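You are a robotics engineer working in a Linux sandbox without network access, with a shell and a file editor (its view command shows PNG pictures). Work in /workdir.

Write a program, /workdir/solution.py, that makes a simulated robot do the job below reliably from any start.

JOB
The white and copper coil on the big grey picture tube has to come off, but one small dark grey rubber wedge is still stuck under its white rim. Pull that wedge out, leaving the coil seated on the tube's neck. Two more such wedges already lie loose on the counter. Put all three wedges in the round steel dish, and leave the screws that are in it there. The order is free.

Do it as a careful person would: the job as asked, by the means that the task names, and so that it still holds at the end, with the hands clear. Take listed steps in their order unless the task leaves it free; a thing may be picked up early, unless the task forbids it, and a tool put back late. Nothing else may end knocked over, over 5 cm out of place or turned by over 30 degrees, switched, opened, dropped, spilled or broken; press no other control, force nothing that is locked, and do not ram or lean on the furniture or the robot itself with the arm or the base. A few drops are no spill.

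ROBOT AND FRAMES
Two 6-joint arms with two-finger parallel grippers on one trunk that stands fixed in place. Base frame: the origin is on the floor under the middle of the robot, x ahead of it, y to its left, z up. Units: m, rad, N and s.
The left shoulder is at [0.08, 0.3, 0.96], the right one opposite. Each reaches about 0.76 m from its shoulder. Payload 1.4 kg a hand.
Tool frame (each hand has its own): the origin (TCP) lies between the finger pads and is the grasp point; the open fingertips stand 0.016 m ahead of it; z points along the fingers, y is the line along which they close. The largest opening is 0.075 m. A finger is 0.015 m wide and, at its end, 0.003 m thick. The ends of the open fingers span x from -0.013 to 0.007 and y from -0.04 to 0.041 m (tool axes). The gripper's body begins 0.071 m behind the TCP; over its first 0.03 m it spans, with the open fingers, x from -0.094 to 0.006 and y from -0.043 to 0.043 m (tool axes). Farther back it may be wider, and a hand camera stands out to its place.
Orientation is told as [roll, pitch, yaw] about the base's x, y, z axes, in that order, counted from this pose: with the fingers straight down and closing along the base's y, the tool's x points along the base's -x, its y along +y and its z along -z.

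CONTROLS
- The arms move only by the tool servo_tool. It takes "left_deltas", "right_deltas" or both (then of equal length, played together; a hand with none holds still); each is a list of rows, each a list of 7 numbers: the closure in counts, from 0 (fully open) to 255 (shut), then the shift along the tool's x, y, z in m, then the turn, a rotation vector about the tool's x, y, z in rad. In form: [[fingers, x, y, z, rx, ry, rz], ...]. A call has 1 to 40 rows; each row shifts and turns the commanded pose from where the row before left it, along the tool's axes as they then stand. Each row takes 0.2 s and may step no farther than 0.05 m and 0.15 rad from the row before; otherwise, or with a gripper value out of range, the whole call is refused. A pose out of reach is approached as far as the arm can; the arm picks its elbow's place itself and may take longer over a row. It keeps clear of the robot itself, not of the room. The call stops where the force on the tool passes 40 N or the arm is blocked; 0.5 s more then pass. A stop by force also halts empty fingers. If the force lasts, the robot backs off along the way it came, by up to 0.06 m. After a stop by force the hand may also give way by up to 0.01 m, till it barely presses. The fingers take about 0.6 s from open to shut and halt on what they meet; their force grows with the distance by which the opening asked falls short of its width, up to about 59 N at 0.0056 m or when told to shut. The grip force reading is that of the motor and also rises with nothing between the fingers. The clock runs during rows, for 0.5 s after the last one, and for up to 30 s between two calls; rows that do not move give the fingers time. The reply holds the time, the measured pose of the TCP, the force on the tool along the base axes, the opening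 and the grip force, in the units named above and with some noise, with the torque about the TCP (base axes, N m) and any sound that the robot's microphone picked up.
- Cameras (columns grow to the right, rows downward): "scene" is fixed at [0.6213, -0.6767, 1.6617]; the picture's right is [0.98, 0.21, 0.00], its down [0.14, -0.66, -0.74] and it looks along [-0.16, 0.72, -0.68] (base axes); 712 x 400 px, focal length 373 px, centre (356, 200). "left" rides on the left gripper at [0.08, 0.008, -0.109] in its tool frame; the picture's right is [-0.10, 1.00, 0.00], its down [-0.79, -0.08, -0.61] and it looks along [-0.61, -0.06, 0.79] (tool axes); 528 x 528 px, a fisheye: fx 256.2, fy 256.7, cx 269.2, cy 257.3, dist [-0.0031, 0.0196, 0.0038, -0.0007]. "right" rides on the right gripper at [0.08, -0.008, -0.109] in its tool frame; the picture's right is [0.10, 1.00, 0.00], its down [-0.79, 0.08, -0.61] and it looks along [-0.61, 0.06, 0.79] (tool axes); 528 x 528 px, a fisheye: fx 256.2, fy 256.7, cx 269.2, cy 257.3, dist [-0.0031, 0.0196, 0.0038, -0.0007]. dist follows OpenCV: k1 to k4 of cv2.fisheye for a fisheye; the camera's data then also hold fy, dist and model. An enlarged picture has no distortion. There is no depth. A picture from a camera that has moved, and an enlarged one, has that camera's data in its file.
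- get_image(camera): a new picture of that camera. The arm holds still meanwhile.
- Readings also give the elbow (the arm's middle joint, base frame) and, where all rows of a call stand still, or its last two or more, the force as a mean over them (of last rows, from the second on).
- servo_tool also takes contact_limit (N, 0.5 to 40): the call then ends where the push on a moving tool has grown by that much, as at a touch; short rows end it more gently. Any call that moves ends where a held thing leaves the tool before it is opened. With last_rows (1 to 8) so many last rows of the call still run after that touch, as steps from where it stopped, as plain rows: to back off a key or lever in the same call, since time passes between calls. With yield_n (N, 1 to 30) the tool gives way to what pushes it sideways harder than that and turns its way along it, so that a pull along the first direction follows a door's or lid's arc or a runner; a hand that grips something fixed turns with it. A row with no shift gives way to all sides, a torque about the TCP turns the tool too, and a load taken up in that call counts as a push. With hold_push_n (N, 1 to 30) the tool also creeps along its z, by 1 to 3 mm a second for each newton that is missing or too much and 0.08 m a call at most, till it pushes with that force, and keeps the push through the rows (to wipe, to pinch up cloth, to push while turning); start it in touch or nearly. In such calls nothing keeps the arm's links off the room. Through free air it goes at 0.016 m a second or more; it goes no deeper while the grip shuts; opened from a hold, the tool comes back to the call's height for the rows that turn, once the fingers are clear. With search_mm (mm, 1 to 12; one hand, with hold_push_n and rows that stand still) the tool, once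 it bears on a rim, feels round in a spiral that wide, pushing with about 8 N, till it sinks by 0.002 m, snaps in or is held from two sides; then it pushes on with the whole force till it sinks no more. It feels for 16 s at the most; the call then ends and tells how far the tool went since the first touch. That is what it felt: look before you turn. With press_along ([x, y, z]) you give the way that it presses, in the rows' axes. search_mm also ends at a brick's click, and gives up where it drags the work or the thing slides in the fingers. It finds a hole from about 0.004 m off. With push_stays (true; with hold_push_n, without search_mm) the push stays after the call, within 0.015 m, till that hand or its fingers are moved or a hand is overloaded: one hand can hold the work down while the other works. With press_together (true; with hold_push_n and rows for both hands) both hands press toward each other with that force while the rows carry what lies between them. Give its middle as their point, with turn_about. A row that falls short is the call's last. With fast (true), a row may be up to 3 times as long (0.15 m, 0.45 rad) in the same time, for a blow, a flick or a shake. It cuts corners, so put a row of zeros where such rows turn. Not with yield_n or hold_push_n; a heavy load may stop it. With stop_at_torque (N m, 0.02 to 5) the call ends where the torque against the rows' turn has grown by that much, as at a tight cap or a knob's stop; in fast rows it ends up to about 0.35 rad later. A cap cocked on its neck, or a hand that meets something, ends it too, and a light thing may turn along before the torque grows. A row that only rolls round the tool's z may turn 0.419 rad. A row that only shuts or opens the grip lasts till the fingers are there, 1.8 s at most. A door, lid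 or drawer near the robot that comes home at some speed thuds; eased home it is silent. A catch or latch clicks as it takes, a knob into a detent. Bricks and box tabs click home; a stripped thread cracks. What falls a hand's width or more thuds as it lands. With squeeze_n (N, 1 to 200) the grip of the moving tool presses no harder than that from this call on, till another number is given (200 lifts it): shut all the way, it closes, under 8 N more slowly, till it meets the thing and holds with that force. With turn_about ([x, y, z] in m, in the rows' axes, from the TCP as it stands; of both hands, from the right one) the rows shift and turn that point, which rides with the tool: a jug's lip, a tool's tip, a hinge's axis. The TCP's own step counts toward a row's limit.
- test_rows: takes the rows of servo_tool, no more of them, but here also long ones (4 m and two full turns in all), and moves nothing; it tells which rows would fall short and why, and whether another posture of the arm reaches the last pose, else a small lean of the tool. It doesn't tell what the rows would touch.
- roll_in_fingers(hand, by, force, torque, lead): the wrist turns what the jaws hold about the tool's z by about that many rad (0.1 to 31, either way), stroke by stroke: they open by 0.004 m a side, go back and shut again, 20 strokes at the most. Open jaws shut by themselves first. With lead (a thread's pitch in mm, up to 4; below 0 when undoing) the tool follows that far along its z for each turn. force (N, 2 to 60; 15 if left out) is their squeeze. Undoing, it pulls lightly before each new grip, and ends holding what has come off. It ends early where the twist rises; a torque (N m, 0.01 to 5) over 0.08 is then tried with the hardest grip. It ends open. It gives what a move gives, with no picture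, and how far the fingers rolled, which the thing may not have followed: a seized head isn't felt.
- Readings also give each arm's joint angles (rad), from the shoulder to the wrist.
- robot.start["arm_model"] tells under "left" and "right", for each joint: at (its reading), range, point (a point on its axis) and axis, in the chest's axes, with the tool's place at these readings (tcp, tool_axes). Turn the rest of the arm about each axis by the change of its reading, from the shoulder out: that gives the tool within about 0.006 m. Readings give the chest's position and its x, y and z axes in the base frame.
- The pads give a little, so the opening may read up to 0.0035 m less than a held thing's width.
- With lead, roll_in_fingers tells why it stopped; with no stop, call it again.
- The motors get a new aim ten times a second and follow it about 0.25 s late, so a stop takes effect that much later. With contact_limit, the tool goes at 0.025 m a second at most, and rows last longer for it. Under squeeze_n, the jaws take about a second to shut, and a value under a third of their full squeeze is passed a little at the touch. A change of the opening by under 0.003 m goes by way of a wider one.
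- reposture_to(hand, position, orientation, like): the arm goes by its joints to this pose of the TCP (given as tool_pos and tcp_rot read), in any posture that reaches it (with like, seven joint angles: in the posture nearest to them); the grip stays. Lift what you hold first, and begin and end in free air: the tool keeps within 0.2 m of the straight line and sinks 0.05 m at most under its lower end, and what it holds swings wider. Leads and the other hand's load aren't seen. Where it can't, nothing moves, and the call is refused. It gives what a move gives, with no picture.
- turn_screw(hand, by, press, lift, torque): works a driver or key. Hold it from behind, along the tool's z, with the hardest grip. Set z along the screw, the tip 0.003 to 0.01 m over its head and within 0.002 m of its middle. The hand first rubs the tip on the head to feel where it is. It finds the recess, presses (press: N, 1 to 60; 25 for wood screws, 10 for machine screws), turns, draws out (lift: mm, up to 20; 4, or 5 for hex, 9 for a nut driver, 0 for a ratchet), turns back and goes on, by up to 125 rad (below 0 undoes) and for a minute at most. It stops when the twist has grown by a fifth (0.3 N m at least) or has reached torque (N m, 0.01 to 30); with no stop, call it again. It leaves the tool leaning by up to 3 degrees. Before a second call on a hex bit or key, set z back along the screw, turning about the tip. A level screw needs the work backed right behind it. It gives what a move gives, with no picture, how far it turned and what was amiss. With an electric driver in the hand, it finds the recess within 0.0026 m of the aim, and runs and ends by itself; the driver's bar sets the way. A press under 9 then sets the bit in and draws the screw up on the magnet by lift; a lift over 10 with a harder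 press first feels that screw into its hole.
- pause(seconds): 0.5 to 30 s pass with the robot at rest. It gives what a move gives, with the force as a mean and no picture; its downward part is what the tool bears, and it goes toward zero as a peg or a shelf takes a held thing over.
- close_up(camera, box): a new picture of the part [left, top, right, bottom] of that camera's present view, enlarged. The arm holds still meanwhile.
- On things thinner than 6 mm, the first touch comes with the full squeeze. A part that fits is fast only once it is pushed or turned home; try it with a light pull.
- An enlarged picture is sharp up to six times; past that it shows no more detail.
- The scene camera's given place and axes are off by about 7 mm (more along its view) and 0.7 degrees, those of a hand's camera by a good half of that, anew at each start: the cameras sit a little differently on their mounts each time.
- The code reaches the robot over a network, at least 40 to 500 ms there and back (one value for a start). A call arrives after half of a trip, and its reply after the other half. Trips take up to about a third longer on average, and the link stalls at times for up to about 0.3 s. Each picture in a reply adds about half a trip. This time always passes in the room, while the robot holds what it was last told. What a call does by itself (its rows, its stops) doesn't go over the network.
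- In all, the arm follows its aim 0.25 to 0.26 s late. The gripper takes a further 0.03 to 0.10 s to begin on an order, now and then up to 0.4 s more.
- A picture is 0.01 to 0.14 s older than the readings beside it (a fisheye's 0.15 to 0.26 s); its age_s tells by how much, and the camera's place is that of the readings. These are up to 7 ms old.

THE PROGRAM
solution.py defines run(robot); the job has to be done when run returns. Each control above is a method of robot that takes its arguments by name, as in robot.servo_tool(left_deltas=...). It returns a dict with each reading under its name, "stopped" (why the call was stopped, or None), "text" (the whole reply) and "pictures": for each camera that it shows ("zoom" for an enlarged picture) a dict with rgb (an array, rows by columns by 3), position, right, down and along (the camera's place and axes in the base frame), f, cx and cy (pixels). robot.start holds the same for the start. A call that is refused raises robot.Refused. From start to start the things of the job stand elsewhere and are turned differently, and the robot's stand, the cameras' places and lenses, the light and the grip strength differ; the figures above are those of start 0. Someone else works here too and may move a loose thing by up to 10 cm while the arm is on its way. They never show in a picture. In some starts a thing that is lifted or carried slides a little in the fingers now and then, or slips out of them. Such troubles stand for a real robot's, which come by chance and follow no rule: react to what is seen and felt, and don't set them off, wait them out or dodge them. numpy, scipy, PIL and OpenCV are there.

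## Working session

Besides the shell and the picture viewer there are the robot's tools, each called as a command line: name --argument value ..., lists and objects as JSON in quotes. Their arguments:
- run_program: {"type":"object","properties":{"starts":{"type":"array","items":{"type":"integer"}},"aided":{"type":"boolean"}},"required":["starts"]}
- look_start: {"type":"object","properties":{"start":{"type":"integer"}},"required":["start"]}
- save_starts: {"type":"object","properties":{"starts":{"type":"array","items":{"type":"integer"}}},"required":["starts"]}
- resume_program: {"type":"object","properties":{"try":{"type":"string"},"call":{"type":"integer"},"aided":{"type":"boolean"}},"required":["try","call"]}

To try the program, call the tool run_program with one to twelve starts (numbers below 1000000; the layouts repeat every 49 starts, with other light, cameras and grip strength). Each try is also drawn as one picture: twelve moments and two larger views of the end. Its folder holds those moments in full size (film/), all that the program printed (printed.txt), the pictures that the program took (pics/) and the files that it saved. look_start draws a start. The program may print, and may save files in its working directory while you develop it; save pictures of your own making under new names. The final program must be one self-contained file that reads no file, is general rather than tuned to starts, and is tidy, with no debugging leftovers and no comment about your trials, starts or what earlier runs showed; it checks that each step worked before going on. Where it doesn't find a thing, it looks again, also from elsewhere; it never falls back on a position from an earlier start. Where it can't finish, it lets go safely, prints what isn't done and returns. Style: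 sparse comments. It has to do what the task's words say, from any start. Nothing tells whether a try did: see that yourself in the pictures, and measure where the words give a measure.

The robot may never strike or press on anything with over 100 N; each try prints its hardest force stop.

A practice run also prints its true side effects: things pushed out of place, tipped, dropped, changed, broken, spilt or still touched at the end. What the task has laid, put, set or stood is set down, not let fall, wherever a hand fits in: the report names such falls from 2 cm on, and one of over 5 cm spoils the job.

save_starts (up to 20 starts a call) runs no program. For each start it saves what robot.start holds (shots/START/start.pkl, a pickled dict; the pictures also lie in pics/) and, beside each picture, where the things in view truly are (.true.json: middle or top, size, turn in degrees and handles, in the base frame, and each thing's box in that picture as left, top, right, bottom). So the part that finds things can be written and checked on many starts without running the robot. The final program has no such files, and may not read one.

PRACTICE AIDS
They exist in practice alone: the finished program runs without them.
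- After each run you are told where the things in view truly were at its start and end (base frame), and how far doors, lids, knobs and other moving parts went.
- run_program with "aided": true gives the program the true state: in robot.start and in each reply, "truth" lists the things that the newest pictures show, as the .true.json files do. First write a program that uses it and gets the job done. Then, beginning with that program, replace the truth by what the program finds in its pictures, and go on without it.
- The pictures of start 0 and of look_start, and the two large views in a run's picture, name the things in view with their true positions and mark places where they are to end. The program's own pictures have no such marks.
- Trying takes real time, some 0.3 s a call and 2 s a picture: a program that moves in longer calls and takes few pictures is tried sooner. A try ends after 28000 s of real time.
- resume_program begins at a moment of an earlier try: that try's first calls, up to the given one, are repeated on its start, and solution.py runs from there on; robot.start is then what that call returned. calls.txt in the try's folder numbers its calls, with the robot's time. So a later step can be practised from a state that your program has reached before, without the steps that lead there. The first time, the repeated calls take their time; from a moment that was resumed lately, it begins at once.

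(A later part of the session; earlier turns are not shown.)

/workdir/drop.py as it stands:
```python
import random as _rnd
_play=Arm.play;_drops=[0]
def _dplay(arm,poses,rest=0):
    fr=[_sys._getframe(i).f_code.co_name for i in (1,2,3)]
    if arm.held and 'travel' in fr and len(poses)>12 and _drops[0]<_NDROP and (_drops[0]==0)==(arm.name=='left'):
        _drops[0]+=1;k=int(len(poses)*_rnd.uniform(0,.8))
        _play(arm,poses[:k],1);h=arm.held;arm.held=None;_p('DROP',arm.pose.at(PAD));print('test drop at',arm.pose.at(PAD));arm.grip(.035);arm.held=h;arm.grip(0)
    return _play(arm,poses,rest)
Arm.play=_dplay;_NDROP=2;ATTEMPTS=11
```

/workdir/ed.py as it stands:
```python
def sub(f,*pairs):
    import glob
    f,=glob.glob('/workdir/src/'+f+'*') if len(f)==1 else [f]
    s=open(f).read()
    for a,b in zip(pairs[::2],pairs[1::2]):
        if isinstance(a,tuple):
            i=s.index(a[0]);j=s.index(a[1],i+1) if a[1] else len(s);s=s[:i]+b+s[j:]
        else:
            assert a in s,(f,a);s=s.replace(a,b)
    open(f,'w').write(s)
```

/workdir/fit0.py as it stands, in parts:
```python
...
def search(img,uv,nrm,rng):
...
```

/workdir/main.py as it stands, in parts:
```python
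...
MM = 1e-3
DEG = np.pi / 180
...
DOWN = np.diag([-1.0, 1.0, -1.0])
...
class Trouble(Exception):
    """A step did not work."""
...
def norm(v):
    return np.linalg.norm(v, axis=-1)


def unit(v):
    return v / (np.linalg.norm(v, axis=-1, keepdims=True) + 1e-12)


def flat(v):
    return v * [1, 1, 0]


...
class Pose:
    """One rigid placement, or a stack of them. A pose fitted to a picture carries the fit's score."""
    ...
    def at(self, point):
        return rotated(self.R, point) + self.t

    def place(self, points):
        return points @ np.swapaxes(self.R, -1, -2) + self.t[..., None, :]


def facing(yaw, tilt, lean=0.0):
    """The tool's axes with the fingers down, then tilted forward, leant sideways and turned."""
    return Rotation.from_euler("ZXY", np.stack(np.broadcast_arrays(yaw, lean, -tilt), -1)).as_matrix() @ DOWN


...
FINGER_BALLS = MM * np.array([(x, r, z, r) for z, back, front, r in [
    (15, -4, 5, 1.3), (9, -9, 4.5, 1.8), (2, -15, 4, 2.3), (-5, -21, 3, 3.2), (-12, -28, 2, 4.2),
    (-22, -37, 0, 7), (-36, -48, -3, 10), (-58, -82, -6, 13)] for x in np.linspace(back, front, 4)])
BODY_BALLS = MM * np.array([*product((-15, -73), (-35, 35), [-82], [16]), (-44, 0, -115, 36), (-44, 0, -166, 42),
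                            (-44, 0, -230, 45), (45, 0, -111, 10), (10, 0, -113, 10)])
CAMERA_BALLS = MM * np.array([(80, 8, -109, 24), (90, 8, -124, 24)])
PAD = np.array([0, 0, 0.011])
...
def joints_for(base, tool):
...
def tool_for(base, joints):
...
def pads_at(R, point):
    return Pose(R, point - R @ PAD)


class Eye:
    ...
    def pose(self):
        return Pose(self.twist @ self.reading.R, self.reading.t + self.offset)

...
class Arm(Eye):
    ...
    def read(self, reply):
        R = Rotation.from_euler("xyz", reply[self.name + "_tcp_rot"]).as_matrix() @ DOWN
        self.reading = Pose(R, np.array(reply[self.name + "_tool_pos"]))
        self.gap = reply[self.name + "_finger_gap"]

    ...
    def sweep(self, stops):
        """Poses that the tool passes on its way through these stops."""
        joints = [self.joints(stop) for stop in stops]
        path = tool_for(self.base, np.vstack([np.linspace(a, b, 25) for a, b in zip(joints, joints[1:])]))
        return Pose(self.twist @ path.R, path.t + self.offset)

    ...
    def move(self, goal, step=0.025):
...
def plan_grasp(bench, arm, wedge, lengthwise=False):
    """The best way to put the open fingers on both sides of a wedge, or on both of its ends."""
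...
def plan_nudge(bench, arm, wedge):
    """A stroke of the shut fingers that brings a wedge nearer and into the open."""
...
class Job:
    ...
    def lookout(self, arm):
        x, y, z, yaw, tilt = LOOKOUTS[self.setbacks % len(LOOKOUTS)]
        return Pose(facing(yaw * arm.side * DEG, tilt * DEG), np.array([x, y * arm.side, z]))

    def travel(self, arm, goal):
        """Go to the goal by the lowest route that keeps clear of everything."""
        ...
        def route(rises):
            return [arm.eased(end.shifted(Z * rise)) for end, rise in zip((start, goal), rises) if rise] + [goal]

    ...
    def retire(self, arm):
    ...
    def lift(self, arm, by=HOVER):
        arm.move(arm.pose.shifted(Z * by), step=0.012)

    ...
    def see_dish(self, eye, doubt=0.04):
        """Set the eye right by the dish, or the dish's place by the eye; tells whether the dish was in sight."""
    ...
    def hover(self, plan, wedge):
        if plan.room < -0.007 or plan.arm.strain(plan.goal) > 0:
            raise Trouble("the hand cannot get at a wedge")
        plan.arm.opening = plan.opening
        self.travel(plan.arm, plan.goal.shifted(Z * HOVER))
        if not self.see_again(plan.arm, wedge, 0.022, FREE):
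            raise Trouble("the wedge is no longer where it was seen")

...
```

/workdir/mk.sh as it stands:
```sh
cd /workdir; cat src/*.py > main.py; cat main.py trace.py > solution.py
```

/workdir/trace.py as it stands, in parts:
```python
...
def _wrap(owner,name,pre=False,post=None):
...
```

```bash
cd /workdir && awk '$1>=135 && $1<=470' runs/022_start97/trace.txt | grep -E 'play|TROUBLE|inspect|fetch' | sed 's/  */ /g' | cut -c1-150; sed -n 70,100p runs/022_start97/calls.txt | cut -c1-160; python - <<'E'
import glob,re,numpy as np
L=[]
for f in sorted(glob.glob('/workdir/runs/0[12][0-9]*/trace.txt')):
    if f<'/workdir/runs/017' or 'start97' in f: continue
    for l in open(f):
        m=re.search(r'play .*lag \[(.*?)\]',l)
        if m: L.append((np.linalg.norm([float(x) for x in m[1].split()]),f[14:-10],' '.join(l.split())[:130]))
L.sort(reverse=True);print(len(L))
for x in L[:12]:print(x)
E
```

```text
138.3 play left pad [0.415 0.172 1.163] [-0. 44. -0.] lag [ 2. -2. -1.] F [-1.4, 2.2, -0.4] gap 74.8
138.3 fetch <[ 0.477 -0.103 0.907] [125. 0. -0.] 0.56>
154.8 play left pad [ 0.46 -0.037 1.044] [-35. 35. 8.] lag [-11. -61. -53.] F [3.0, -2.0, 2.4] gap 0.0
156.0 play left pad [ 0.46 -0.036 1.044] [-35. 35. 8.] lag [-11. -61. -83.] F [-2.5, 2.9, -2.1] gap 0.0
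160.3 play left pad [ 0.467 -0.038 1.04 ] [-35. 35. 8.] lag [ -18. -59. -146.] F [-2.5, 1.5, -1.0] gap 0.0
170.8 play left pad [ 0.52 -0.043 1.044] [-34. 41. 8.] lag [ -17. -66. -150.] F [-3.9, 3.4, -3.0] gap 0.0
172.8 play left pad [0.515 0.02 1.169] [-26. 53. 6.] lag [ 4. -63. -70.] F [1.9, -2.2, -1.4] gap 0.0
179.3 play left pad [0.387 0.225 1.217] [ 6. 46. -4.] lag [ 31. -55. -55.] F [0.7, -1.9, 3.4] gap 75.0
179.3 fetch <[ 0.477 -0.103 0.906] [125. 0. -0.] 0.55>
197.2 play left pad [ 0.456 -0.047 1.077] [-37. 37. 8.] lag [ -7. -50. -86.] F [-3.0, 3.8, -2.4] gap 0.0
199.0 play left pad [ 0.457 -0.049 1.059] [-38. 35. 9.] lag [ -8. -49. -98.] F [4.5, -5.7, 3.6] gap 0.0
202.5 play left pad [ 0.457 -0.047 1.063] [-38. 35. 9.] lag [ -8. -50. -169.] F [1.5, -2.4, 1.5] gap 0.0
211.6 play left pad [ 0.491 -0.052 1.06 ] [-37. 38. 9.] lag [ 12. -57. -166.] F [0.2, -1.0, -1.6] gap 0.0
212.6 play left pad [ 0.488 -0.047 1.074] [-37. 40. 9.] lag [ 3. -5. 40.] F [-0.2, -0.5, -2.3] gap 0.0
219.3 TROUBLE play the left arm was stopped (stopped in row 27 (left hand): the arm was blocked; the commanded pose is now the measured one)
220.5 play right pad [ 0.416 -0.174 1.155] [ 0. 44. 1.] lag [-0. -1. 2.] F [0.1, 0.7, 1.0] gap 75.0
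221.7 play left pad [0.507 0.134 1.183] [-4. 48. 5.] lag [0. 0. 0.] F [-1.8, 0.7, -4.1] gap 74.8
229.1 play right pad [ 0.379 -0.327 1.189] [19. 47. 0.] lag [-1. -1. 3.] F [4.1, 0.3, 4.6] gap 75.0
232.3 play left pad [0.508 0.136 1.182] [-4. 48. 5.] lag [-130. 192. 10.] F [-1.8, 0.1, -3.9] gap 74.8
232.3 fetch <[ 0.606 -0.193 0.906] [-57. -0. -0.] 0.60>
249.0 play right pad [ 0.606 -0.196 0.966] [-52. 34. 7.] lag [ 2. -0. -4.] F [1.1, -0.6, 1.0] gap 42.9
251.3 play right pad [ 0.606 -0.197 0.938] [-52. 33. 5.] lag [ 2. 1. -0.] F [-12.1, -4.4, -3.3] gap 42.9
254.3 play right pad [ 0.608 -0.197 0.909] [-52. 33. 4.] lag [ 1. 0. -14.] F [-2.4, -0.6, 4.0] gap 42.9
255.8 play right pad [ 0.605 -0.199 0.909] [-52. 34. 3.] lag [ 3. 3. -17.] F [3.6, 1.2, 6.7] gap 17.4
257.7 play right pad [ 0.604 -0.199 0.935] [-52. 34. 4.] lag [ 1. -0. 9.] F [-2.6, -0.7, -2.1] gap 17.5
267.4 play right pad [ 0.517 -0.018 0.999] [65. 30. -4.] lag [-1. 1. 11.] F [-6.9, -2.3, -5.0] gap 17.2
268.8 play right pad [ 0.515 -0.017 0.978] [65. 29. -3.] lag [1. 1. 2.] F [-0.6, -0.6, 0.8] gap 17.2
271.6 play right pad [ 0.516 -0.017 0.947] [66. 28. -2.] lag [1. 0. 8.] F [5.1, 2.9, 1.7] gap 17.2
274.1 play right pad [ 0.517 -0.015 0.923] [66. 29. -3.] lag [ 0. -1. -10.] F [4.2, 3.4, 4.6] gap 17.2
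275.8 play right pad [ 0.517 -0.015 0.925] [66. 29. -3.] lag [ -0. -0. -10.] F [1.8, 1.0, 0.7] gap 26.2
278.4 play right pad [ 0.517 -0.014 0.977] [66. 29. -3.] lag [ 0. -0. 2.] F [7.5, 3.5, 3.3] gap 26.2
278.4 inspect_dish right
283.4 play right pad [0.48 0.003 1.017] [36. 34. 0.] lag [-0. -0. 8.] F [5.4, 2.5, 2.7] gap 26.2
295.7 play right pad [ 0.38 -0.327 1.19 ] [20. 47. 0.] lag [-3. -0. 3.] F [1.1, 1.5, -0.1] gap 75.0
299.9 play left pad [0.507 0.136 1.182] [-4. 48. 5.] lag [-130. 192. 10.] F [0.8, 0.9, -2.8] gap 74.8
299.9 fetch <[ 0.477 -0.102 0.906] [125. -0. -0.] 0.58>
313.2 play left pad [0.515 0.131 1.178] [-5. 48. 5.] lag [ -66. -227. -187.] F [-0.6, -0.4, -0.2] gap 0.0
318.4 play left pad [0.524 0.124 1.144] [-6. 43. 5.] lag [ -75. -220. -183.] F [-0.5, 1.4, -4.2] gap 0.0
333.8 play left pad [0.54 0.112 1.097] [-7. 39. 6.] lag [ -91. -208. -203.] F [-2.6, 1.2, -1.2] gap 0.0
352.1 play left pad [0.587 0.134 1.105] [-5. 45. 5.] lag [ -85. -241. -211.] F [-2.1, 1.6, -0.3] gap 0.0
356.2 play left pad [0.469 0.427 1.281] [ 32. 61. -11.] lag [ 118. -293. -121.] F [1.9, 0.0, 2.8] gap 0.0
363.3 TROUBLE play the left arm was stopped (stopped in row 28 (left hand): the arm was blocked; the commanded pose is now the measured one)
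364.5 play right pad [ 0.381 -0.322 1.19 ] [19. 49. 1.] lag [-1. -1. 1.] F [0.6, 0.3, 0.3] gap 75.0
365.7 play left pad [0.421 0.494 1.308] [ 26. 65. -11.] lag [0. 0. 0.] F [-0.5, 0.1, -2.2] gap 75.2
370.9 play right pad [ 0.389 -0.248 1.212] [ 8. 46. -0.] lag [-2. -1. 1.] F [0.9, -2.2, 1.9] gap 75.0
372.7 play left pad [0.426 0.48 1.307] [ 24. 65. -11.] lag [ -39. -231. -94.] F [-0.5, 1.3, 1.2] gap 75.2
372.7 fetch <[ 0.477 -0.103 0.906] [126. -0. -0.] 0.63>
387.3 play left pad [0.445 0.47 1.3 ] [ 23. 64. -10.] lag [ 4. -567. -309.] F [-0.4, 2.1, 3.6] gap 0.0
397.2 play left pad [0.464 0.465 1.275] [22. 60. -9.] lag [ -15. -562. -314.] F [-0.8, 0.8, -1.3] gap 0.0
427.1 play left pad [0.503 0.456 1.242] [21. 56. -9.] lag [ -54. -553. -348.] F [0.6, 0.9, 4.5] gap 0.0
465.4 play left pad [0.531 0.502 1.251] [23. 62. -9.] lag [ -28. -610. -357.] F [-0.2, -0.1, 1.3] gap 0.0
467.4 play left pad [0.494 0.567 1.258] [ 28. 64. -14.] lag [ 37. -64. 48.] F [1.7, 1.2, 6.8] gap 0.0
70 123.9 s close_up
71 125.3 s servo_tool
72 126.5 s servo_tool
73 134.1 s servo_tool
74 138.3 s servo_tool
75 138.4 s close_up
76 138.8 s close_up
77 139.0 s close_up
78 139.5 s close_up
79 140.1 s close_up
80 154.8 s servo_tool
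81 156.0 s servo_tool
82 156.3 s close_up
83 160.3 s servo_tool
84 168.9 s servo_tool
85 170.8 s servo_tool
86 172.8 s servo_tool
87 179.3 s servo_tool
88 179.3 s close_up
89 179.7 s close_up
90 179.8 s close_up
91 180.3 s close_up
92 180.9 s close_up
93 197.2 s servo_tool
94 199.0 s servo_tool
95 199.1 s close_up
96 202.5 s servo_tool
97 208.6 s servo_tool
98 211.6 s servo_tool
99 212.6 s servo_tool
100 219.3 s servo_tool
3023
(np.float64(33.61547262794322), '020_start18', '72.5 play left pad [0.604 0.23 1.046] [14. 50. -2.] lag [-31. -5. -12.] F [15.1, 0.7, 3.4] gap 17.3')
(np.float64(32.69556544854363), '022_start90', '80.0 play left pad [0.642 0.216 1.048] [14. 57. -2.] lag [-30. -5. -12.] F [16.7, -0.7, 2.1] gap 17.6')
(np.float64(32.449961479175904), '017_start0', '87.0 play left pad [0.644 0.211 1.048] [13. 56. -2.] lag [-29. -4. -14.] F [18.4, -1.0, 4.0] gap 17.5')
(np.float64(32.341923257592455), '020_start23', '335.7 play left pad [0.548 0.013 0.939] [-23. 30. -1.] lag [-11. 5. -30.] F [5.0, -2.8, 8.7] gap 17.0')
(np.float64(26.248809496813376), '020_start17', '460.9 play right pad [ 0.474 -0.122 0.915] [27. 34. 1.] lag [ -2. -3. -26.] F [0.9, 0.0, 0.6] gap 52.0')
(np.float64(26.076809620810597), '020_start17', '191.4 play right pad [ 0.463 -0.118 0.914] [21. 33. 0.] lag [ -2. -0. -26.] F [0.2, -0.7, 1.1] gap 51.3')
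(np.float64(26.038433132583073), '018_start1', '133.8 play right pad [ 0.667 -0.111 0.915] [56. 48. -8.] lag [ -7. -2. -25.] F [0.1, -0.5, 4.3] gap 52.1')
(np.float64(25.199206336708304), '019_start12', '172.2 play right pad [ 0.482 -0.558 0.989] [-80. 15. 11.] lag [ -1. -3. -25.] F [3.6, -0.3, 7.5] gap 36.7')
(np.float64(24.657656011875904), '018_start1', '132.3 play right pad [ 0.664 -0.112 0.913] [56. 48. -8.] lag [ -4. -4. -24.] F [3.6, 0.2, 5.4] gap 43.1')
(np.float64(24.20743687382041), '020_start17', '458.9 play right pad [ 0.475 -0.122 0.911] [26. 34. 1.] lag [ -1. -3. -24.] F [-2.6, -1.1, 11.1] gap 42.9')
(np.float64(23.45207879911715), '018_start1', '176.3 play right pad [ 0.688 -0.057 0.912] [ 70. 49. -49.] lag [-15. 1. -18.] F [7.1, 2.1, 1.6] gap 0.0')
(np.float64(23.430749027719962), '019_start9', '193.7 play right pad [ 0.576 -0.316 0.913] [-90. 29. 12.] lag [ -4. -2. -23.] F [4.2, 1.7, 9.0] gap 18.2')
```

```bash
cd /workdir && cat main.py > solution.py && cat >> solution.py <<'E'
def run(robot):
    def show(r): print(r['t'],r['left_tool_pos'],r['left_tcp_rot'],r['left_joint angles'],r.get('stopped'))
    r=robot.start;show(r);print(list(r.get('pictures',{})))
    try: print([j['range'] for j in r['arm_model']['left']['joints']])
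    except Exception as e: print('no model',e)
    R=Rotation.from_euler("xyz", r["left_tcp_rot"]).as_matrix() @ DOWN
    p=np.array(r['left_tool_pos']);base=np.array([.06,.3,.96]);print(joints_for(base,Pose(R,p)))
    p=p-0.03*unit(flat(p-base));print('to',p,joints_for(base,Pose(R,p)))
    r=robot.reposture_to(hand='left',position=p.tolist(),orientation=list(r['left_tcp_rot']),like=[-0.005, 0.138, 0.0, 2.065, 0.934, 1.564, -0.003]);show(r);print(r['text'][-300:])
    show(robot.servo_tool(left_deltas=[[0,0,0,0,0,0,0]]*3))
    d=R.T@np.array([-.02,0.01,0])
    show(robot.servo_tool(left_deltas=[[0,*d,0,0,0]]*4+[[0,0,0,0,0,0,0]]))
E
python - <<'E'
import sys;sys.path.insert(0,'/workdir')
from main import *
import glob,re
def balls(side,opening):
    f=FINGER_BALLS+[0,opening/2,0,0];return np.vstack([f,f*[1,-1,1,1],BODY_BALLS,CAMERA_BALLS*[1,side,1,1]])
out=[];lags=[]
for f in sorted(glob.glob('/workdir/runs/02[0-2]*/trace.txt')):
    cur={};best=(9,)
    for l in open(f):
        m=re.search(r'^ *([\d.]+) +play (\w+) pad \[(.*?)\] \[(.*?)\] lag \[(.*?)\].*gap (.*)',l)
        if not m: continue
        p,a,lag=[np.array(m[i].split(),float) for i in(3,4,5)]
        B=balls(1 if m[2]=='left' else -1,float(m[6])*MM);cur[m[2]]=(pads_at(facing(*(a*DEG)),p).place(B[:,:3]),B[:,3],p)
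        if len(cur)==2:
            (A,ra,pa),(C,rc,pc)=cur['left'],cur['right'];d=(norm(A[:,None]-C)-ra[:,None]-rc).min()
            if 'start97' in f and 150<float(m[1])<215:print(m[1],round(d,3),lag)
            best=min(best,(round(d,3),f[14:-10],m[1],pa.tolist(),pc.tolist(),lag.tolist()))
        if 'start97' not in f and (p[2]>1.1 or (p[2]>.96 and p[1]<.1)): lags.append(norm(lag))
    out.append(best)
for b in sorted(out)[:12]:print(b)
print(np.percentile(lags,[50,90,99,99.9,100]))
E
```

```text
154.8 0.032 [-11. -61. -53.]
156.0 0.033 [-11. -61. -83.]
160.3 0.033 [ -18.  -59. -146.]
170.8 0.057 [ -17.  -66. -150.]
172.8 0.087 [  4. -63. -70.]
179.3 0.273 [ 31. -55. -55.]
197.2 0.016 [ -7. -50. -86.]
199.0 0.017 [ -8. -49. -98.]
202.5 0.018 [  -8.  -50. -169.]
211.6 0.031 [  12.  -57. -166.]
212.6 0.029 [ 3. -5. 40.]
(np.float64(0.016), '022_start97', '197.2', [0.456, -0.047, 1.077], [0.42, -0.169, 1.159], [-7.0, -50.0, -86.0])
(np.float64(0.02), '020_start19', '372.6', [0.497, -0.133, 1.011], [0.421, -0.168, 1.157], [-1.0, -4.0, -4.0])
(np.float64(0.044), '022_start94', '138.7', [0.536, -0.12, 1.018], [0.417, -0.171, 1.164], [1.0, 1.0, -2.0])
(np.float64(0.073), '020_start15', '134.1', [0.436, -0.024, 0.98], [0.415, -0.171, 1.165], [-2.0, -3.0, -2.0])
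(np.float64(0.075), '020_start18', '322.6', [0.461, -0.151, 0.964], [0.388, -0.248, 1.213], [-0.0, -1.0, -1.0])
(np.float64(0.087), '020_start23', '149.4', [0.42, 0.169, 1.16], [0.528, -0.002, 0.983], [0.0, 3.0, -2.0])
(np.float64(0.089), '020_start17', '532.0', [0.416, 0.171, 1.164], [0.474, 0.005, 1.016], [-2.0, 0.0, 9.0])
(np.float64(0.096), '022_start87', '176.9', [0.414, 0.171, 1.164], [0.528, -0.015, 0.982], [-1.0, 1.0, -4.0])
(np.float64(0.101), '022_start90', '301.3', [0.416, 0.172, 1.165], [0.523, -0.017, 0.976], [-1.0, 0.0, 7.0])
(np.float64(0.118), '021_start78', '226.2', [0.415, 0.171, 1.166], [0.518, -0.015, 0.969], [-1.0, 2.0, 8.0])
(np.float64(0.118), '022_start96', '297.1', [0.416, 0.171, 1.164], [0.574, -0.023, 1.006], [-1.0, 2.0, 6.0])
(np.float64(0.124), '022_start91', '37.5', [0.518, -0.1, 1.03], [0.39, -0.247, 1.21], [0.0, -2.0, -5.0])
[ 4.47213595  7.93700394 10.62304295 13.15294644 13.15294644]
```

resume_program --try "022_start97" --call 100 --aided true

```text
start 97: the program ran to its end; ended at 224 s after 3 calls; force stops 0; side effects: none; picture: runs/023_start97/film.png
truly, at the start (base frame, m): rubber wedge middle [0.601, 0.269, 1.05], turned -167.0 degrees; steel parts dish middle [0.47, -0.01, 0.921], turned -90.0 degrees; rubber wedge middle [0.544, -0.123, 0.907], turned 123.0 degrees; rubber wedge middle [0.595, -0.208, 0.906], turned -57.0 degrees; enamel mug middle [0.47, -0.405, 0.94], turned -180.0 degrees; tube screw middle [0.47, -0.036, 0.925], turned -90.0 degrees; water bottle middle [0.59, -0.405, 1.006], turned -90.0 degrees; tube screw middle [0.447, 0.003, 0.925], turned -10.0 degrees; stove kettle middle [0.495, -0.555, 1.012], turned 180.0 degrees; kettle lid middle [0.478, -0.555, 1.037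], turned 180.0 degrees; tube screw middle [0.493, 0.003, 0.925], turned -50.0 degrees; picture tube middle [0.716, 0.3, 1.066], turned -60.0 degrees; deflection yoke middle [0.69, 0.29, 1.11], turned -60.0 degrees; degaussing lead middle [0.729, 0.351, 1.006]
truly, at the end (base frame, m): rubber wedge middle [0.473, 0.031, 0.921], turned -174.0 degrees; steel parts dish middle [0.47, -0.01, 0.921], turned -90.0 degrees; rubber wedge middle [0.466, -0.115, 0.907], turned 126.0 degrees; rubber wedge middle [0.595, -0.208, 0.906], turned -57.0 degrees; tube screw middle [0.47, -0.036, 0.925], turned -90.0 degrees; deflection yoke middle [0.69, 0.29, 1.11], turned -60.0 degrees; lid middle [0.59, -0.405, 1.11], turned -90.0 degrees; tube screw middle [0.493, 0.003, 0.925], turned -50.0 degrees; tube screw middle [0.448, 0.003, 0.925], turned -10.0 degrees; enamel mug middle [0.47, -0.405, 0.94], turned -180.0 degrees; water bottle middle [0.59, -0.405, 1.006], turned -90.0 degrees; picture tube middle [0.716, 0.3, 1.066], turned -60.0 degrees; degaussing lead middle [0.729, 0.351, 1.006]; kettle lid middle [0.478, -0.555, 1.037], turned 180.0 degrees; stove kettle middle [0.495, -0.555, 1.012], turned 180.0 degrees
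219.3 [0.4801, 0.1106, 1.2047] [0.08, -0.93, -0.174] [0.532, 0.696, 0.0, 0.024, 1.541, 1.934, 0.225] stopped in row 27 (left hand): the arm was blocked; the commanded pose is now the measured one
[]
no model 'joints'
[-0.53167428  0.48574299  0.21554772  1.32037387  0.36249057 -0.22575878]
to [0.45275101 0.12293016 1.2047    ] [-0.54138961  0.27675604  0.54175398  1.20553282  0.3699697  -0.23240004]
220.6 [0.4696, 0.1149, 1.2154] [0.077, -0.936, -0.173] [0.536, 0.634, 0.0, 0.089, 1.534, 1.936, 0.229] None
e: [0.03, 0.01, -0.04]
right_finger_gap: 0.0751
right_gripper_force: 0.1
right_joint angles: [0.447, 0.03, 0.0, 1.159, 1.229, 1.901, 0.295]
right_elbow: [0.0843, -0.2883, 1.2261]
chest position: [0.0002, -0.0001, 0.9601]
chest axes: [[1.0, 0.0, 0.0], [0.0, 1.0, 0.0], [0.0, 0.0, 1.0]]
stops so far: 1
221.8 [0.4696, 0.1149, 1.2154] [0.077, -0.936, -0.173] [0.536, 0.634, 0.0, 0.089, 1.534, 1.936, 0.229] None
223.8 [0.4697, 0.1152, 1.2157] [0.077, -0.936, -0.173] [0.536, 0.634, 0.0, 0.089, 1.534, 1.936, 0.227] stopped in row 5 (left hand): the arm was blocked; the commanded pose is now the measured one
```

```bash
cd /workdir && cat main.py > solution.py && cat >> solution.py <<'E'
def run(robot):
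    def show(r): print(r['t'],r['left_tool_pos'],r['left_tcp_rot'],r['left_joint angles'],r.get('stopped'))
    r=robot.start;show(r)
    R=facing(-8*DEG,46*DEG);p=np.array([.38,.25,1.22]);o=Rotation.from_matrix(R@DOWN.T).as_euler('xyz').tolist();print(o)
    for i in range(2):
        try: r=robot.reposture_to(hand='left',position=p.tolist(),orientation=o,like=[-0.005, 0.138, 0.0, 2.065, 0.934, 1.564, -0.003]);show(r)
        except robot.Refused as e: print('refused',e)
    d=R.T@np.array([-.01,0.01,0])
    show(robot.servo_tool(left_deltas=[[0,*d,0,0,0]]*4+[[0,0,0,0,0,0,0]]))
E
```

```text
(no output)
```

resume_program --try "022_start97" --call 100 --aided true

```text
start 97: the program ran to its end; ended at 223 s after 3 calls; force stops 0; side effects: none; picture: runs/024_start97/film.png
truly, at the start (base frame, m): rubber wedge middle [0.601, 0.269, 1.05], turned -167.0 degrees; steel parts dish middle [0.47, -0.01, 0.921], turned -90.0 degrees; rubber wedge middle [0.544, -0.123, 0.907], turned 123.0 degrees; rubber wedge middle [0.595, -0.208, 0.906], turned -57.0 degrees; enamel mug middle [0.47, -0.405, 0.94], turned -180.0 degrees; tube screw middle [0.47, -0.036, 0.925], turned -90.0 degrees; water bottle middle [0.59, -0.405, 1.006], turned -90.0 degrees; tube screw middle [0.447, 0.003, 0.925], turned -10.0 degrees; stove kettle middle [0.495, -0.555, 1.012], turned 180.0 degrees; kettle lid middle [0.478, -0.555, 1.037], turned 180.0 degrees; tube screw middle [0.493, 0.003, 0.925], turned -50.0 degrees; picture tube middle [0.716, 0.3, 1.066], turned -60.0 degrees; deflection yoke middle [0.69, 0.29, 1.11], turned -60.0 degrees; degaussing lead middle [0.729, 0.351, 1.006]
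truly, at the end (base frame, m): rubber wedge middle [0.473, 0.031, 0.921], turned -174.0 degrees; steel parts dish middle [0.47, -0.01, 0.921], turned -90.0 degrees; rubber wedge middle [0.466, -0.115, 0.907], turned 126.0 degrees; rubber wedge middle [0.595, -0.208, 0.906], turned -57.0 degrees; tube screw middle [0.47, -0.036, 0.925], turned -90.0 degrees; lid middle [0.59, -0.405, 1.11], turned -90.0 degrees; tube screw middle [0.448, 0.003, 0.925], turned -10.0 degrees; tube screw middle [0.493, 0.003, 0.925], turned -50.0 degrees; enamel mug middle [0.47, -0.405, 0.94], turned -180.0 degrees; water bottle middle [0.59, -0.405, 1.006], turned -90.0 degrees; deflection yoke middle [0.69, 0.29, 1.11], turned -60.0 degrees; kettle lid middle [0.478, -0.555, 1.037], turned 180.0 degrees; picture tube middle [0.716, 0.3, 1.066], turned -60.0 degrees; stove kettle middle [0.495, -0.555, 1.012], turned 180.0 degrees; degaussing lead middle [0.729, 0.351, 1.006]
219.3 [0.4801, 0.1106, 1.2047] [0.08, -0.93, -0.174] [0.532, 0.696, 0.0, 0.024, 1.541, 1.934, 0.225] stopped in row 27 (left hand): the arm was blocked; the commanded pose is now the measured one
[0.0, -0.8028514559173916, -0.13962634015954636]
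220.7 [0.3808, 0.2498, 1.22] [0.0, -0.81, -0.133] [0.164, -0.003, 0.0, 0.939, 1.396, 1.593, 0.021] None
221.5 [0.3804, 0.2501, 1.2209] [0.0, -0.81, -0.133] [0.164, 0.0, 0.0, 0.932, 1.4, 1.593, 0.021] None
223.0 [0.3429, 0.2894, 1.221] [0.002, -0.805, -0.134] [-0.005, -0.134, 0.0, 1.044, 1.431, 1.471, -0.098] None
```

```bash
cd /workdir && python - <<'E'
from ed import sub
sub('d','''    def play(self, poses, rest=0):''','''    def distance(self, poses, balls):
        """How near this hand is to balls that pass through these poses."""
        own = self.balls(self.gap)
        apart = norm(poses.place(balls[:, :3])[..., None, :] - self.pose.place(own[:, :3]))
        return (apart - balls[:, 3:] - own[:, 3]).min()

    def play(self, poses, rest=0):''',
'''    def grip(self, opening, sink=0.0):''','''    def refold(self):
        """Set the aim anew, with the elbow well bent: past straight, it only comes back by a move of the joints."""
        joints = joints_for(self.base, self.reading)
        goal = tool_for(self.base, joints + max(0.8 - joints[2], 0) * np.array([0, -0.7, 1, -0.3, 0, 0]))
        orientation = Rotation.from_matrix(goal.R @ DOWN).as_euler("xyz")
        self.read(self.robot.reposture_to(hand=self.name, position=goal.t.tolist(), orientation=orientation.tolist()))
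        self.aim = goal

    def grip(self, opening, sink=0.0):''')
sub('h',('    def lookout(self, arm):','    def travel('),'''    def lookout(self, arm, place=None):
        x, y, z, yaw, tilt = place or LOOKOUTS[self.setbacks % len(LOOKOUTS)]
        return Pose(facing(yaw * arm.side * DEG, tilt * DEG), np.array([x, y * arm.side, z]))

''',
'''LOOKOUTS = [(0.38, 0.25, 1.22, -8, 46), (0.41, 0.17, 1.17, 0, 44), (0.37, 0.33, 1.2, -20, 48)]''',
'''ASIDE = (0.37, 0.33, 1.2, -20, 48)
LOOKOUTS = [(0.38, 0.25, 1.22, -8, 46), (0.41, 0.17, 1.17, 0, 44), ASIDE]''',
'''    def travel(self, arm, goal):
        """Go to the goal by the lowest route that keeps clear of everything."""''',
'''    def travel(self, arm, goal, right_of_way=True):
        """Go to the goal by the lowest route that keeps clear of everything; the other arm makes way."""''',
'''        for stop in route(min(product((0, 0.03, 0.06, 0.1, 0.15), repeat=2), key=cost)):
            arm.move(stop)
''','''        best = route(min(product((0, 0.03, 0.06, 0.1, 0.15), repeat=2), key=cost))
        other, = (each for each in self.arms if each is not arm)
        if right_of_way and other.distance(arm.sweep([start, *best]), balls) < 0.09:
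            self.travel(other, self.lookout(other, ASIDE), right_of_way=False)
        for stop in best:
            arm.move(stop)
            if norm(arm.aim.t - arm.reading.t) > 0.025:
                arm.aim = arm.reading
                raise Trouble(f"the {arm.name} arm fell short of its aim")
''',
('    def plan(self, arm, wedge):','    def hover('),'''    def plan(self, arms, wedge):
        plans = [plan_grasp(self.bench, arm, wedge) for arm in arms]
        if wedge is not self.bench.stuck:
            if min(plan.cost for plan in plans) > 4:
                plans += [plan_grasp(self.bench, arm, wedge, lengthwise=True) for arm in arms]
            if min(plan.cost for plan in plans) > 8:
                plans += [plan_nudge(self.bench, arm, wedge) for arm in arms]
        return min(plans, key=lambda plan: plan.cost)

''',
'''        arms = [arm for arm in self.arms if arm is near or norm(wedge.t - arm.base) < 0.66]
        plan = min((self.plan(arm, wedge) for arm in arms), key=lambda plan: plan.cost)
''','''        plan = self.plan([arm for arm in self.arms if arm is near or norm(wedge.t - arm.base) < 0.66], wedge)
''','plan = self.plan(arm, wedge)','plan = self.plan([arm], wedge)',
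'''            self.retire(arm)
            self.see_dish(arm, doubt=0.08)
''','''            self.retire(arm)
        for arm in self.arms:
            self.retire(arm)
            self.see_dish(arm, doubt=0.08)
''',
'''                self.lift(arm)
            if lost and''','''                self.lift(arm)
            arm.refold()
            if lost and''')
E
cat >> trace.py <<'E'
_wrap(Arm,'refold',post=lambda r,a:'%s pad %s lag %s'%(a.name,a.pose.at(PAD),((a.aim.at(PAD)-a.reading.at(PAD))/MM).round()))
_wrap(Arm,'distance',post=lambda r,a,*x:'%s %.3f'%(a.name,r))
E
sh mk.sh; grep -n "def get_bearings" -A24 main.py; grep -n "def recover" -A20 main.py
```

```text
983:    def get_bearings(self):
984-        """Set both arms right by the dish, from near and from afar, and find what stands in their way."""
985-        bench = self.bench = Bench()
986-        for arm in self.arms[::(-1) ** self.setbacks]:
987-            arm.twist, arm.offset = np.eye(3), np.zeros(3)
988-            arm.calibrate()
989-            if not self.see_dish(arm, doubt=0.08):
990-                raise Trouble("the dish is not in sight")
991-            self.inspect_dish(arm)
992-            self.retire(arm)
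993-        for arm in self.arms:
994-            self.retire(arm)
995-            self.see_dish(arm, doubt=0.08)
996-        tube = find_tube(self.arms)
997-        if tube.score < SURE:
998-            raise Trouble("the picture tube is not in sight")
999-        bench.tube = tube
1000-        for arm, area in zip(self.arms, AREAS[1:]):
1001-            for mug in find_round(arm, MUG, [area], PLAIN):
1002-                bench.posts += [(mug.t, 0.044, 0.08), (mug.t - 0.05 * X, 0.025, 0.08)]
1003-            bench.posts += [(bottle.t, 0.034, 0.216) for bottle in find_round(arm, BOTTLE, [area], 0.36)]
1004-
1005-    def ready_eyes(self, eyes):
1006-        return (eye for eye in eyes if self.see_dish(eye))
1007-
1162:    def recover(self):
1163-        """Open the hands that hold nothing and take them up; a wedge that got away may have fallen into the dish."""
1164-        self.setbacks += 1
1165-        for arm in self.arms:
1166-            pads = arm.pose.at(PAD)
1167-            lost = arm.held and arm.gap < EMPTY
1168-            if lost:
1169-                arm.held, self.lost_at = None, self.bench.under(scatter(pads, 0.05, 0.045))
1170-            if not arm.held:
1171-                arm.grip(max(arm.opening, min(arm.gap + 0.009, WIDE_OPEN)))
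1172-            if self.bench.tube and pads[2] < self.bench.ground(pads) + 0.04:
1173-                self.lift(arm)
1174-            arm.refold()
1175-            if lost and self.bench.from_dish(pads) < 0.15:
1176-                self.inspect_dish(arm)
1177-
1178-    def set_aside(self, arm):
1179-        """Lay the held wedge on the open counter behind the dish."""
1180-        spots = self.bench.dish + ring(0.13, WEDGE_HALF[2])
1181-        spot = max(spots[spots[:, 0] > self.bench.dish[0]], key=self.bench.room)
1182-        goal = pads_at(facing(bearing(spot - arm.base), 35 * DEG), spot)
```

```bash
cd /workdir && python - <<'E'
from ed import sub
sub('d','''        orientation = Rotation.from_matrix(goal.R @ DOWN).as_euler("xyz")
        self.read(self.robot.reposture_to(hand=self.name, position=goal.t.tolist(), orientation=orientation.tolist()))
''','''        self.read(self.robot.reposture_to(
            hand=self.name, position=goal.t.tolist(), like=list(self.robot.start[self.name + "_joint angles"]),
            orientation=Rotation.from_matrix(goal.R @ DOWN).as_euler("xyz").tolist()))
''')
E
sh mk.sh; cat drop.py >> solution.py; python -c "import solution"
```

```text
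(no output)
```

run_program --starts '[97,89,91,19,17,94]' --aided true

```text
start 97: the program ran to its end; ended at 347 s after 278 calls; force stops 0; side effects: wedge was dropped, not set down; rubber wedge was let fall 6 cm into its place; picture: runs/025_start97/film.png
truly, at the start (base frame, m): rubber wedge middle [0.601, 0.269, 1.05], turned -167.0 degrees; steel parts dish middle [0.47, -0.01, 0.921], turned -90.0 degrees; rubber wedge middle [0.544, -0.123, 0.907], turned 123.0 degrees; rubber wedge middle [0.595, -0.208, 0.906], turned -57.0 degrees; enamel mug middle [0.47, -0.405, 0.94], turned -180.0 degrees; tube screw middle [0.47, -0.036, 0.925], turned -90.0 degrees; water bottle middle [0.59, -0.405, 1.006], turned -90.0 degrees; tube screw middle [0.447, 0.003, 0.925], turned -10.0 degrees; stove kettle middle [0.495, -0.555, 1.012], turned 180.0 degrees; kettle lid middle [0.478, -0.555, 1.037], turned 180.0 degrees; tube screw middle [0.493, 0.003, 0.925], turned -50.0 degrees; picture tube middle [0.716, 0.3, 1.066], turned -60.0 degrees; deflection yoke middle [0.69, 0.29, 1.11], turned -60.0 degrees; degaussing lead middle [0.729, 0.351, 1.006]
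truly, at the end (base frame, m): rubber wedge middle [0.44, -0.04, 0.923], turned 104.0 degrees; steel parts dish middle [0.47, -0.01, 0.921], turned -90.0 degrees; rubber wedge middle [0.479, 0.034, 0.921], turned -171.0 degrees; rubber wedge middle [0.481, -0.049, 0.923], turned -123.0 degrees; lid middle [0.59, -0.405, 1.11], turned -90.0 degrees; kettle lid middle [0.478, -0.555, 1.037], turned 180.0 degrees; enamel mug middle [0.47, -0.405, 0.94], turned -180.0 degrees; water bottle middle [0.59, -0.405, 1.006], turned -90.0 degrees; stove kettle middle [0.495, -0.555, 1.012], turned 180.0 degrees; deflection yoke middle [0.69, 0.29, 1.11], turned -60.0 degrees; picture tube middle [0.716, 0.3, 1.066], turned -60.0 degrees; degaussing lead middle [0.729, 0.351, 1.006]; tube screw middle [0.447, 0.003, 0.925], turned -10.0 degrees; tube screw middle [0.47, -0.036, 0.925], turned -90.0 degrees; tube screw middle [0.492, 0.003, 0.925], turned -50.0 degrees
truly, parts that move: yoke clamp screw turns from 0 (shut) to 1080 (open) degrees: 0 at the start, 0 to 0 on the way, 0 at the end
test drop at [0.54  0.154 1.025]
Setback: the wedge is not in the fingers.
test drop at [ 0.523 -0.016  0.985]
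Setback: the wedge is not in the fingers.
All three wedges are in the dish.
t 318.8 pics 205 cpu 102

start 89: the program ran to its end; ended at 449 s after 235 calls; force stops 0; side effects: wedge was dropped, not set down; rubber wedge was let fall 5 cm into its place; picture: runs/025_start89/film.png
truly, at the start (base frame, m): rubber wedge middle [0.651, 0.169, 1.05], turned -167.0 degrees; steel parts dish middle [0.52, -0.11, 0.921], turned -90.0 degrees; rubber wedge middle [0.591, -0.233, 0.907], turned 92.0 degrees; rubber wedge middle [0.522, -0.288, 0.906], turned 59.0 degrees; tube screw middle [0.52, -0.136, 0.925], turned -90.0 degrees; tube screw middle [0.497, -0.097, 0.925], turned -10.0 degrees; enamel mug middle [0.52, -0.505, 0.94], turned -180.0 degrees; tube screw middle [0.543, -0.097, 0.925], turned -50.0 degrees; water bottle middle [0.64, -0.505, 1.006], turned -90.0 degrees; stove kettle middle [0.545, -0.655, 1.012], turned 180.0 degrees; kettle lid middle [0.528, -0.655, 1.037], turned 180.0 degrees
truly, at the end (base frame, m): rubber wedge middle [0.569, -0.116, 0.92], turned -103.0 degrees; steel parts dish middle [0.52, -0.11, 0.921], turned -90.0 degrees; rubber wedge middle [0.521, -0.07, 0.921], turned -179.0 degrees; rubber wedge middle [0.488, -0.131, 0.92], turned -44.0 degrees; tube screw middle [0.52, -0.136, 0.925], turned -90.0 degrees; tube screw middle [0.498, -0.097, 0.925], turned -10.0 degrees; tube screw middle [0.542, -0.097, 0.925], turned -50.0 degrees; lid middle [0.64, -0.505, 1.11], turned -90.0 degrees; deflection yoke middle [0.74, 0.19, 1.11], turned -60.0 degrees; enamel mug middle [0.52, -0.505, 0.94], turned -180.0 degrees; water bottle middle [0.64, -0.505, 1.006], turned -90.0 degrees
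truly, parts that move: yoke clamp screw turns from 0 (shut) to 1080 (open) degrees: 0 at the start, 0 to 0 on the way, 0 at the end
test drop at [0.599 0.055 1.039]
Setback: the wedge is not in the fingers.
test drop at [ 0.561 -0.107  0.974]
Setback: the wedge is not in the fingers.
Setback: the wedge is no longer where it was seen.
All three wedges are in the dish.
t 409.8 pics 157 cpu 84

start 91: the program ran to its end; ended at 415 s after 279 calls; force stops 0; side effects: wedge was dropped, not set down; rubber wedge was let fall 7 cm into its place; picture: runs/025_start91/film.png
truly, at the start (base frame, m): rubber wedge middle [0.651, 0.169, 1.05], turned -167.0 degrees; steel parts dish middle [0.52, -0.11, 0.921], turned -90.0 degrees; rubber wedge middle [0.679, -0.268, 0.907], turned 169.0 degrees; rubber wedge middle [0.522, -0.361, 0.906], turned 129.0 degrees; tube screw middle [0.52, -0.136, 0.925], turned -90.0 degrees; tube screw middle [0.497, -0.097, 0.925], turned -10.0 degrees; tube screw middle [0.543, -0.097, 0.925], turned -50.0 degrees; enamel mug middle [0.52, -0.505, 0.94], turned -180.0 degrees; water bottle middle [0.64, -0.505, 1.006], turned -90.0 degrees; stove kettle middle [0.545, -0.655, 1.012], turned 180.0 degrees; kettle lid middle [0.528, -0.655, 1.037], turned 180.0 degrees
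truly, at the end (base frame, m): rubber wedge middle [0.522, -0.095, 0.92], turned 82.0 degrees; steel parts dish middle [0.52, -0.11, 0.921], turned -90.0 degrees; rubber wedge middle [0.486, -0.127, 0.92], turned 126.0 degrees; rubber wedge middle [0.558, -0.127, 0.92], turned -126.0 degrees; tube screw middle [0.52, -0.136, 0.925], turned -90.0 degrees; tube screw middle [0.498, -0.097, 0.925], turned -10.0 degrees; tube screw middle [0.543, -0.098, 0.925], turned -50.0 degrees; lid middle [0.64, -0.505, 1.11], turned -90.0 degrees; yoke clamp screw middle [0.745, 0.165, 1.159], turned to 0.0 degrees (shut 0.0, open 1080.0); deflection yoke middle [0.74, 0.19, 1.11], turned -60.0 degrees; enamel mug middle [0.52, -0.505, 0.94], turned -180.0 degrees; water bottle middle [0.64, -0.505, 1.006], turned -90.0 degrees
truly, parts that move: yoke clamp screw turns from 0 (shut) to 1080 (open) degrees: 0 at the start, 0 to 0 on the way, 0 at the end; kitchen scale tare button slides from 0 (shut) to 2 (open) mm: -0 at the start, -0 to -0 on the way, -0 at the end
test drop at [ 0.523 -0.073  0.995]
Setback: the wedge is not in the fingers.
Setback: what the hand goes for is no longer where it was seen.
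test drop at [ 0.579 -0.144  0.993]
Setback: the wedge is not in the fingers.
All three wedges are in the dish.
t 386.6 pics 197 cpu 102

start 19: the program ran to its end; ended at 390 s after 218 calls; force stops 0; side effects: none; picture: runs/025_start19/film.png
truly, at the start (base frame, m): rubber wedge middle [0.651, 0.169, 1.05], turned -167.0 degrees; steel parts dish middle [0.52, -0.11, 0.921], turned -90.0 degrees; rubber wedge middle [0.597, -0.294, 0.907], turned -33.0 degrees; rubber wedge middle [0.521, -0.351, 0.906], turned 40.0 degrees; tube screw middle [0.52, -0.136, 0.925], turned -90.0 degrees; tube screw middle [0.497, -0.097, 0.925], turned -10.0 degrees; enamel mug middle [0.52, -0.505, 0.94], turned -180.0 degrees; tube screw middle [0.543, -0.097, 0.925], turned -50.0 degrees; water bottle middle [0.64, -0.505, 1.006], turned -90.0 degrees; stove kettle middle [0.545, -0.655, 1.012], turned 180.0 degrees; kettle lid middle [0.528, -0.655, 1.037], turned 180.0 degrees
truly, at the end (base frame, m): rubber wedge middle [0.49, -0.137, 0.923], turned -77.0 degrees; steel parts dish middle [0.52, -0.11, 0.921], turned -90.0 degrees; rubber wedge middle [0.556, -0.132, 0.921], turned 60.0 degrees; rubber wedge middle [0.521, -0.069, 0.923], turned -172.0 degrees; lid middle [0.64, -0.505, 1.11], turned -90.0 degrees; enamel mug middle [0.52, -0.505, 0.94], turned -180.0 degrees; tube screw middle [0.52, -0.136, 0.925], turned -90.0 degrees; water bottle middle [0.64, -0.505, 1.006], turned -90.0 degrees; tube screw middle [0.498, -0.097, 0.925], turned -10.0 degrees; kettle lid middle [0.528, -0.655, 1.037], turned 180.0 degrees; tube screw middle [0.542, -0.097, 0.925], turned -50.0 degrees; deflection yoke middle [0.74, 0.19,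 1.11], turned -60.0 degrees; yoke clamp screw middle [0.745, 0.165, 1.159], turned to -0.0 degrees (shut 0.0, open 1080.0); stove kettle middle [0.545, -0.655, 1.012], turned 180.0 degrees
truly, parts that move: yoke clamp screw turns from 0 (shut) to 1080 (open) degrees: 0 at the start, 0 to 0 on the way, -0 at the end
test drop at [ 0.564 -0.015  1.017]
Setback: the wedge is not in the fingers.
test drop at [ 0.575 -0.188  0.995]
Setback: the wedge is not in the fingers.
All three wedges are in the dish.
t 390.3 pics 128 cpu 77

start 17: the program ran to its end; ended at 404 s after 220 calls; force stops 0; side effects: none; picture: runs/025_start17/film.png
truly, at the start (base frame, m): rubber wedge middle [0.601, 0.269, 1.05], turned -167.0 degrees; steel parts dish middle [0.47, -0.01, 0.921], turned -90.0 degrees; rubber wedge middle [0.634, -0.118, 0.907], turned -134.0 degrees; rubber wedge middle [0.561, -0.3, 0.906], turned 42.0 degrees; enamel mug middle [0.47, -0.405, 0.94], turned -180.0 degrees; tube screw middle [0.47, -0.036, 0.925], turned -90.0 degrees; water bottle middle [0.59, -0.405, 1.006], turned -90.0 degrees; stove kettle middle [0.495, -0.555, 1.012], turned 180.0 degrees; tube screw middle [0.447, 0.003, 0.925], turned -10.0 degrees; kettle lid middle [0.478, -0.555, 1.037], turned 180.0 degrees; tube screw middle [0.493, 0.003, 0.925], turned -50.0 degrees; lid middle [0.59, -0.405, 1.11], turned -90.0 degrees; picture tube middle [0.716, 0.3, 1.066], turned -60.0 degrees; deflection yoke middle [0.69, 0.29, 1.11], turned -60.0 degrees; degaussing lead middle [0.729, 0.351, 1.006]
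truly, at the end (base frame, m): rubber wedge middle [0.478, 0.031, 0.923], turned -163.0 degrees; steel parts dish middle [0.47, -0.01, 0.921], turned -90.0 degrees; rubber wedge middle [0.51, -0.029, 0.921], turned -122.0 degrees; rubber wedge middle [0.442, -0.037, 0.92], turned 116.0 degrees; lid middle [0.59, -0.405, 1.11], turned -90.0 degrees; deflection yoke middle [0.69, 0.29, 1.11], turned -60.0 degrees; enamel mug middle [0.47, -0.405, 0.94], turned -180.0 degrees; water bottle middle [0.59, -0.405, 1.006], turned -90.0 degrees; tube screw middle [0.47, -0.036, 0.925], turned -90.0 degrees; kettle lid middle [0.478, -0.555, 1.037], turned 180.0 degrees; tube screw middle [0.448, 0.003, 0.925], turned -10.0 degrees; picture tube middle [0.716, 0.3, 1.066], turned -60.0 degrees; tube screw middle [0.493, 0.003, 0.925], turned -50.0 degrees; stove kettle middle [0.495, -0.555, 1.012], turned 180.0 degrees; degaussing lead middle [0.729, 0.351, 1.006]
truly, parts that move: yoke clamp screw turns from 0 (shut) to 1080 (open) degrees: 0 at the start, 0 to 0 on the way, -0 at the end
test drop at [0.529 0.173 1.044]
Setback: the wedge is not in the fingers.
Setback: the wedge is no longer where it was seen.
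test drop at [ 0.634 -0.246  0.946]
Setback: the wedge is not in the fingers.
All three wedges are in the dish.
t 404.4 pics 119 cpu 82

start 94: the program ran to its end; ended at 433 s after 225 calls; force stops 0; side effects: none; picture: runs/025_start94/film.png
truly, at the start (base frame, m): rubber wedge middle [0.651, 0.169, 1.05], turned -167.0 degrees; steel parts dish middle [0.52, -0.11, 0.921], turned -90.0 degrees; rubber wedge middle [0.639, -0.165, 0.907], turned -8.0 degrees; rubber wedge middle [0.6, -0.388, 0.906], turned -91.0 degrees; tube screw middle [0.52, -0.136, 0.925], turned -90.0 degrees; tube screw middle [0.497, -0.097, 0.925], turned -10.0 degrees; enamel mug middle [0.52, -0.505, 0.94], turned -180.0 degrees; tube screw middle [0.543, -0.097, 0.925], turned -50.0 degrees; water bottle middle [0.64, -0.505, 1.006], turned -90.0 degrees; stove kettle middle [0.545, -0.655, 1.012], turned 180.0 degrees; kettle lid middle [0.528, -0.655, 1.037], turned 180.0 degrees
truly, at the end (base frame, m): rubber wedge middle [0.487, -0.138, 0.923], turned -78.0 degrees; steel parts dish middle [0.52, -0.11, 0.921], turned -90.0 degrees; rubber wedge middle [0.516, -0.071, 0.921], turned -2.0 degrees; rubber wedge middle [0.551, -0.14, 0.92], turned 64.0 degrees; tube screw middle [0.497, -0.097, 0.925], turned -10.0 degrees; tube screw middle [0.52, -0.136, 0.925], turned -90.0 degrees; tube screw middle [0.542, -0.097, 0.925], turned -50.0 degrees; deflection yoke middle [0.74, 0.19, 1.11], turned -60.0 degrees; picture tube middle [0.766, 0.2, 1.066], turned -60.0 degrees; lid middle [0.64, -0.505, 1.11], turned -90.0 degrees; degaussing lead middle [0.779, 0.251, 1.006]; enamel mug middle [0.52, -0.505, 0.94], turned -180.0 degrees
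truly, parts that move: yoke clamp screw turns from 0 (shut) to 1080 (open) degrees: 0 at the start, 0 to 0 on the way, 0 at the end
test drop at [0.627 0.114 1.065]
Setback: the wedge is not in the fingers.
Setback: the wedge is not in the fingers.
Setback: what the hand goes for is no longer where it was seen.
test drop at [ 0.609 -0.229  0.967]
Setback: the wedge is not in the fingers.
All three wedges are in the dish.
t 432.8 pics 122 cpu 82
```

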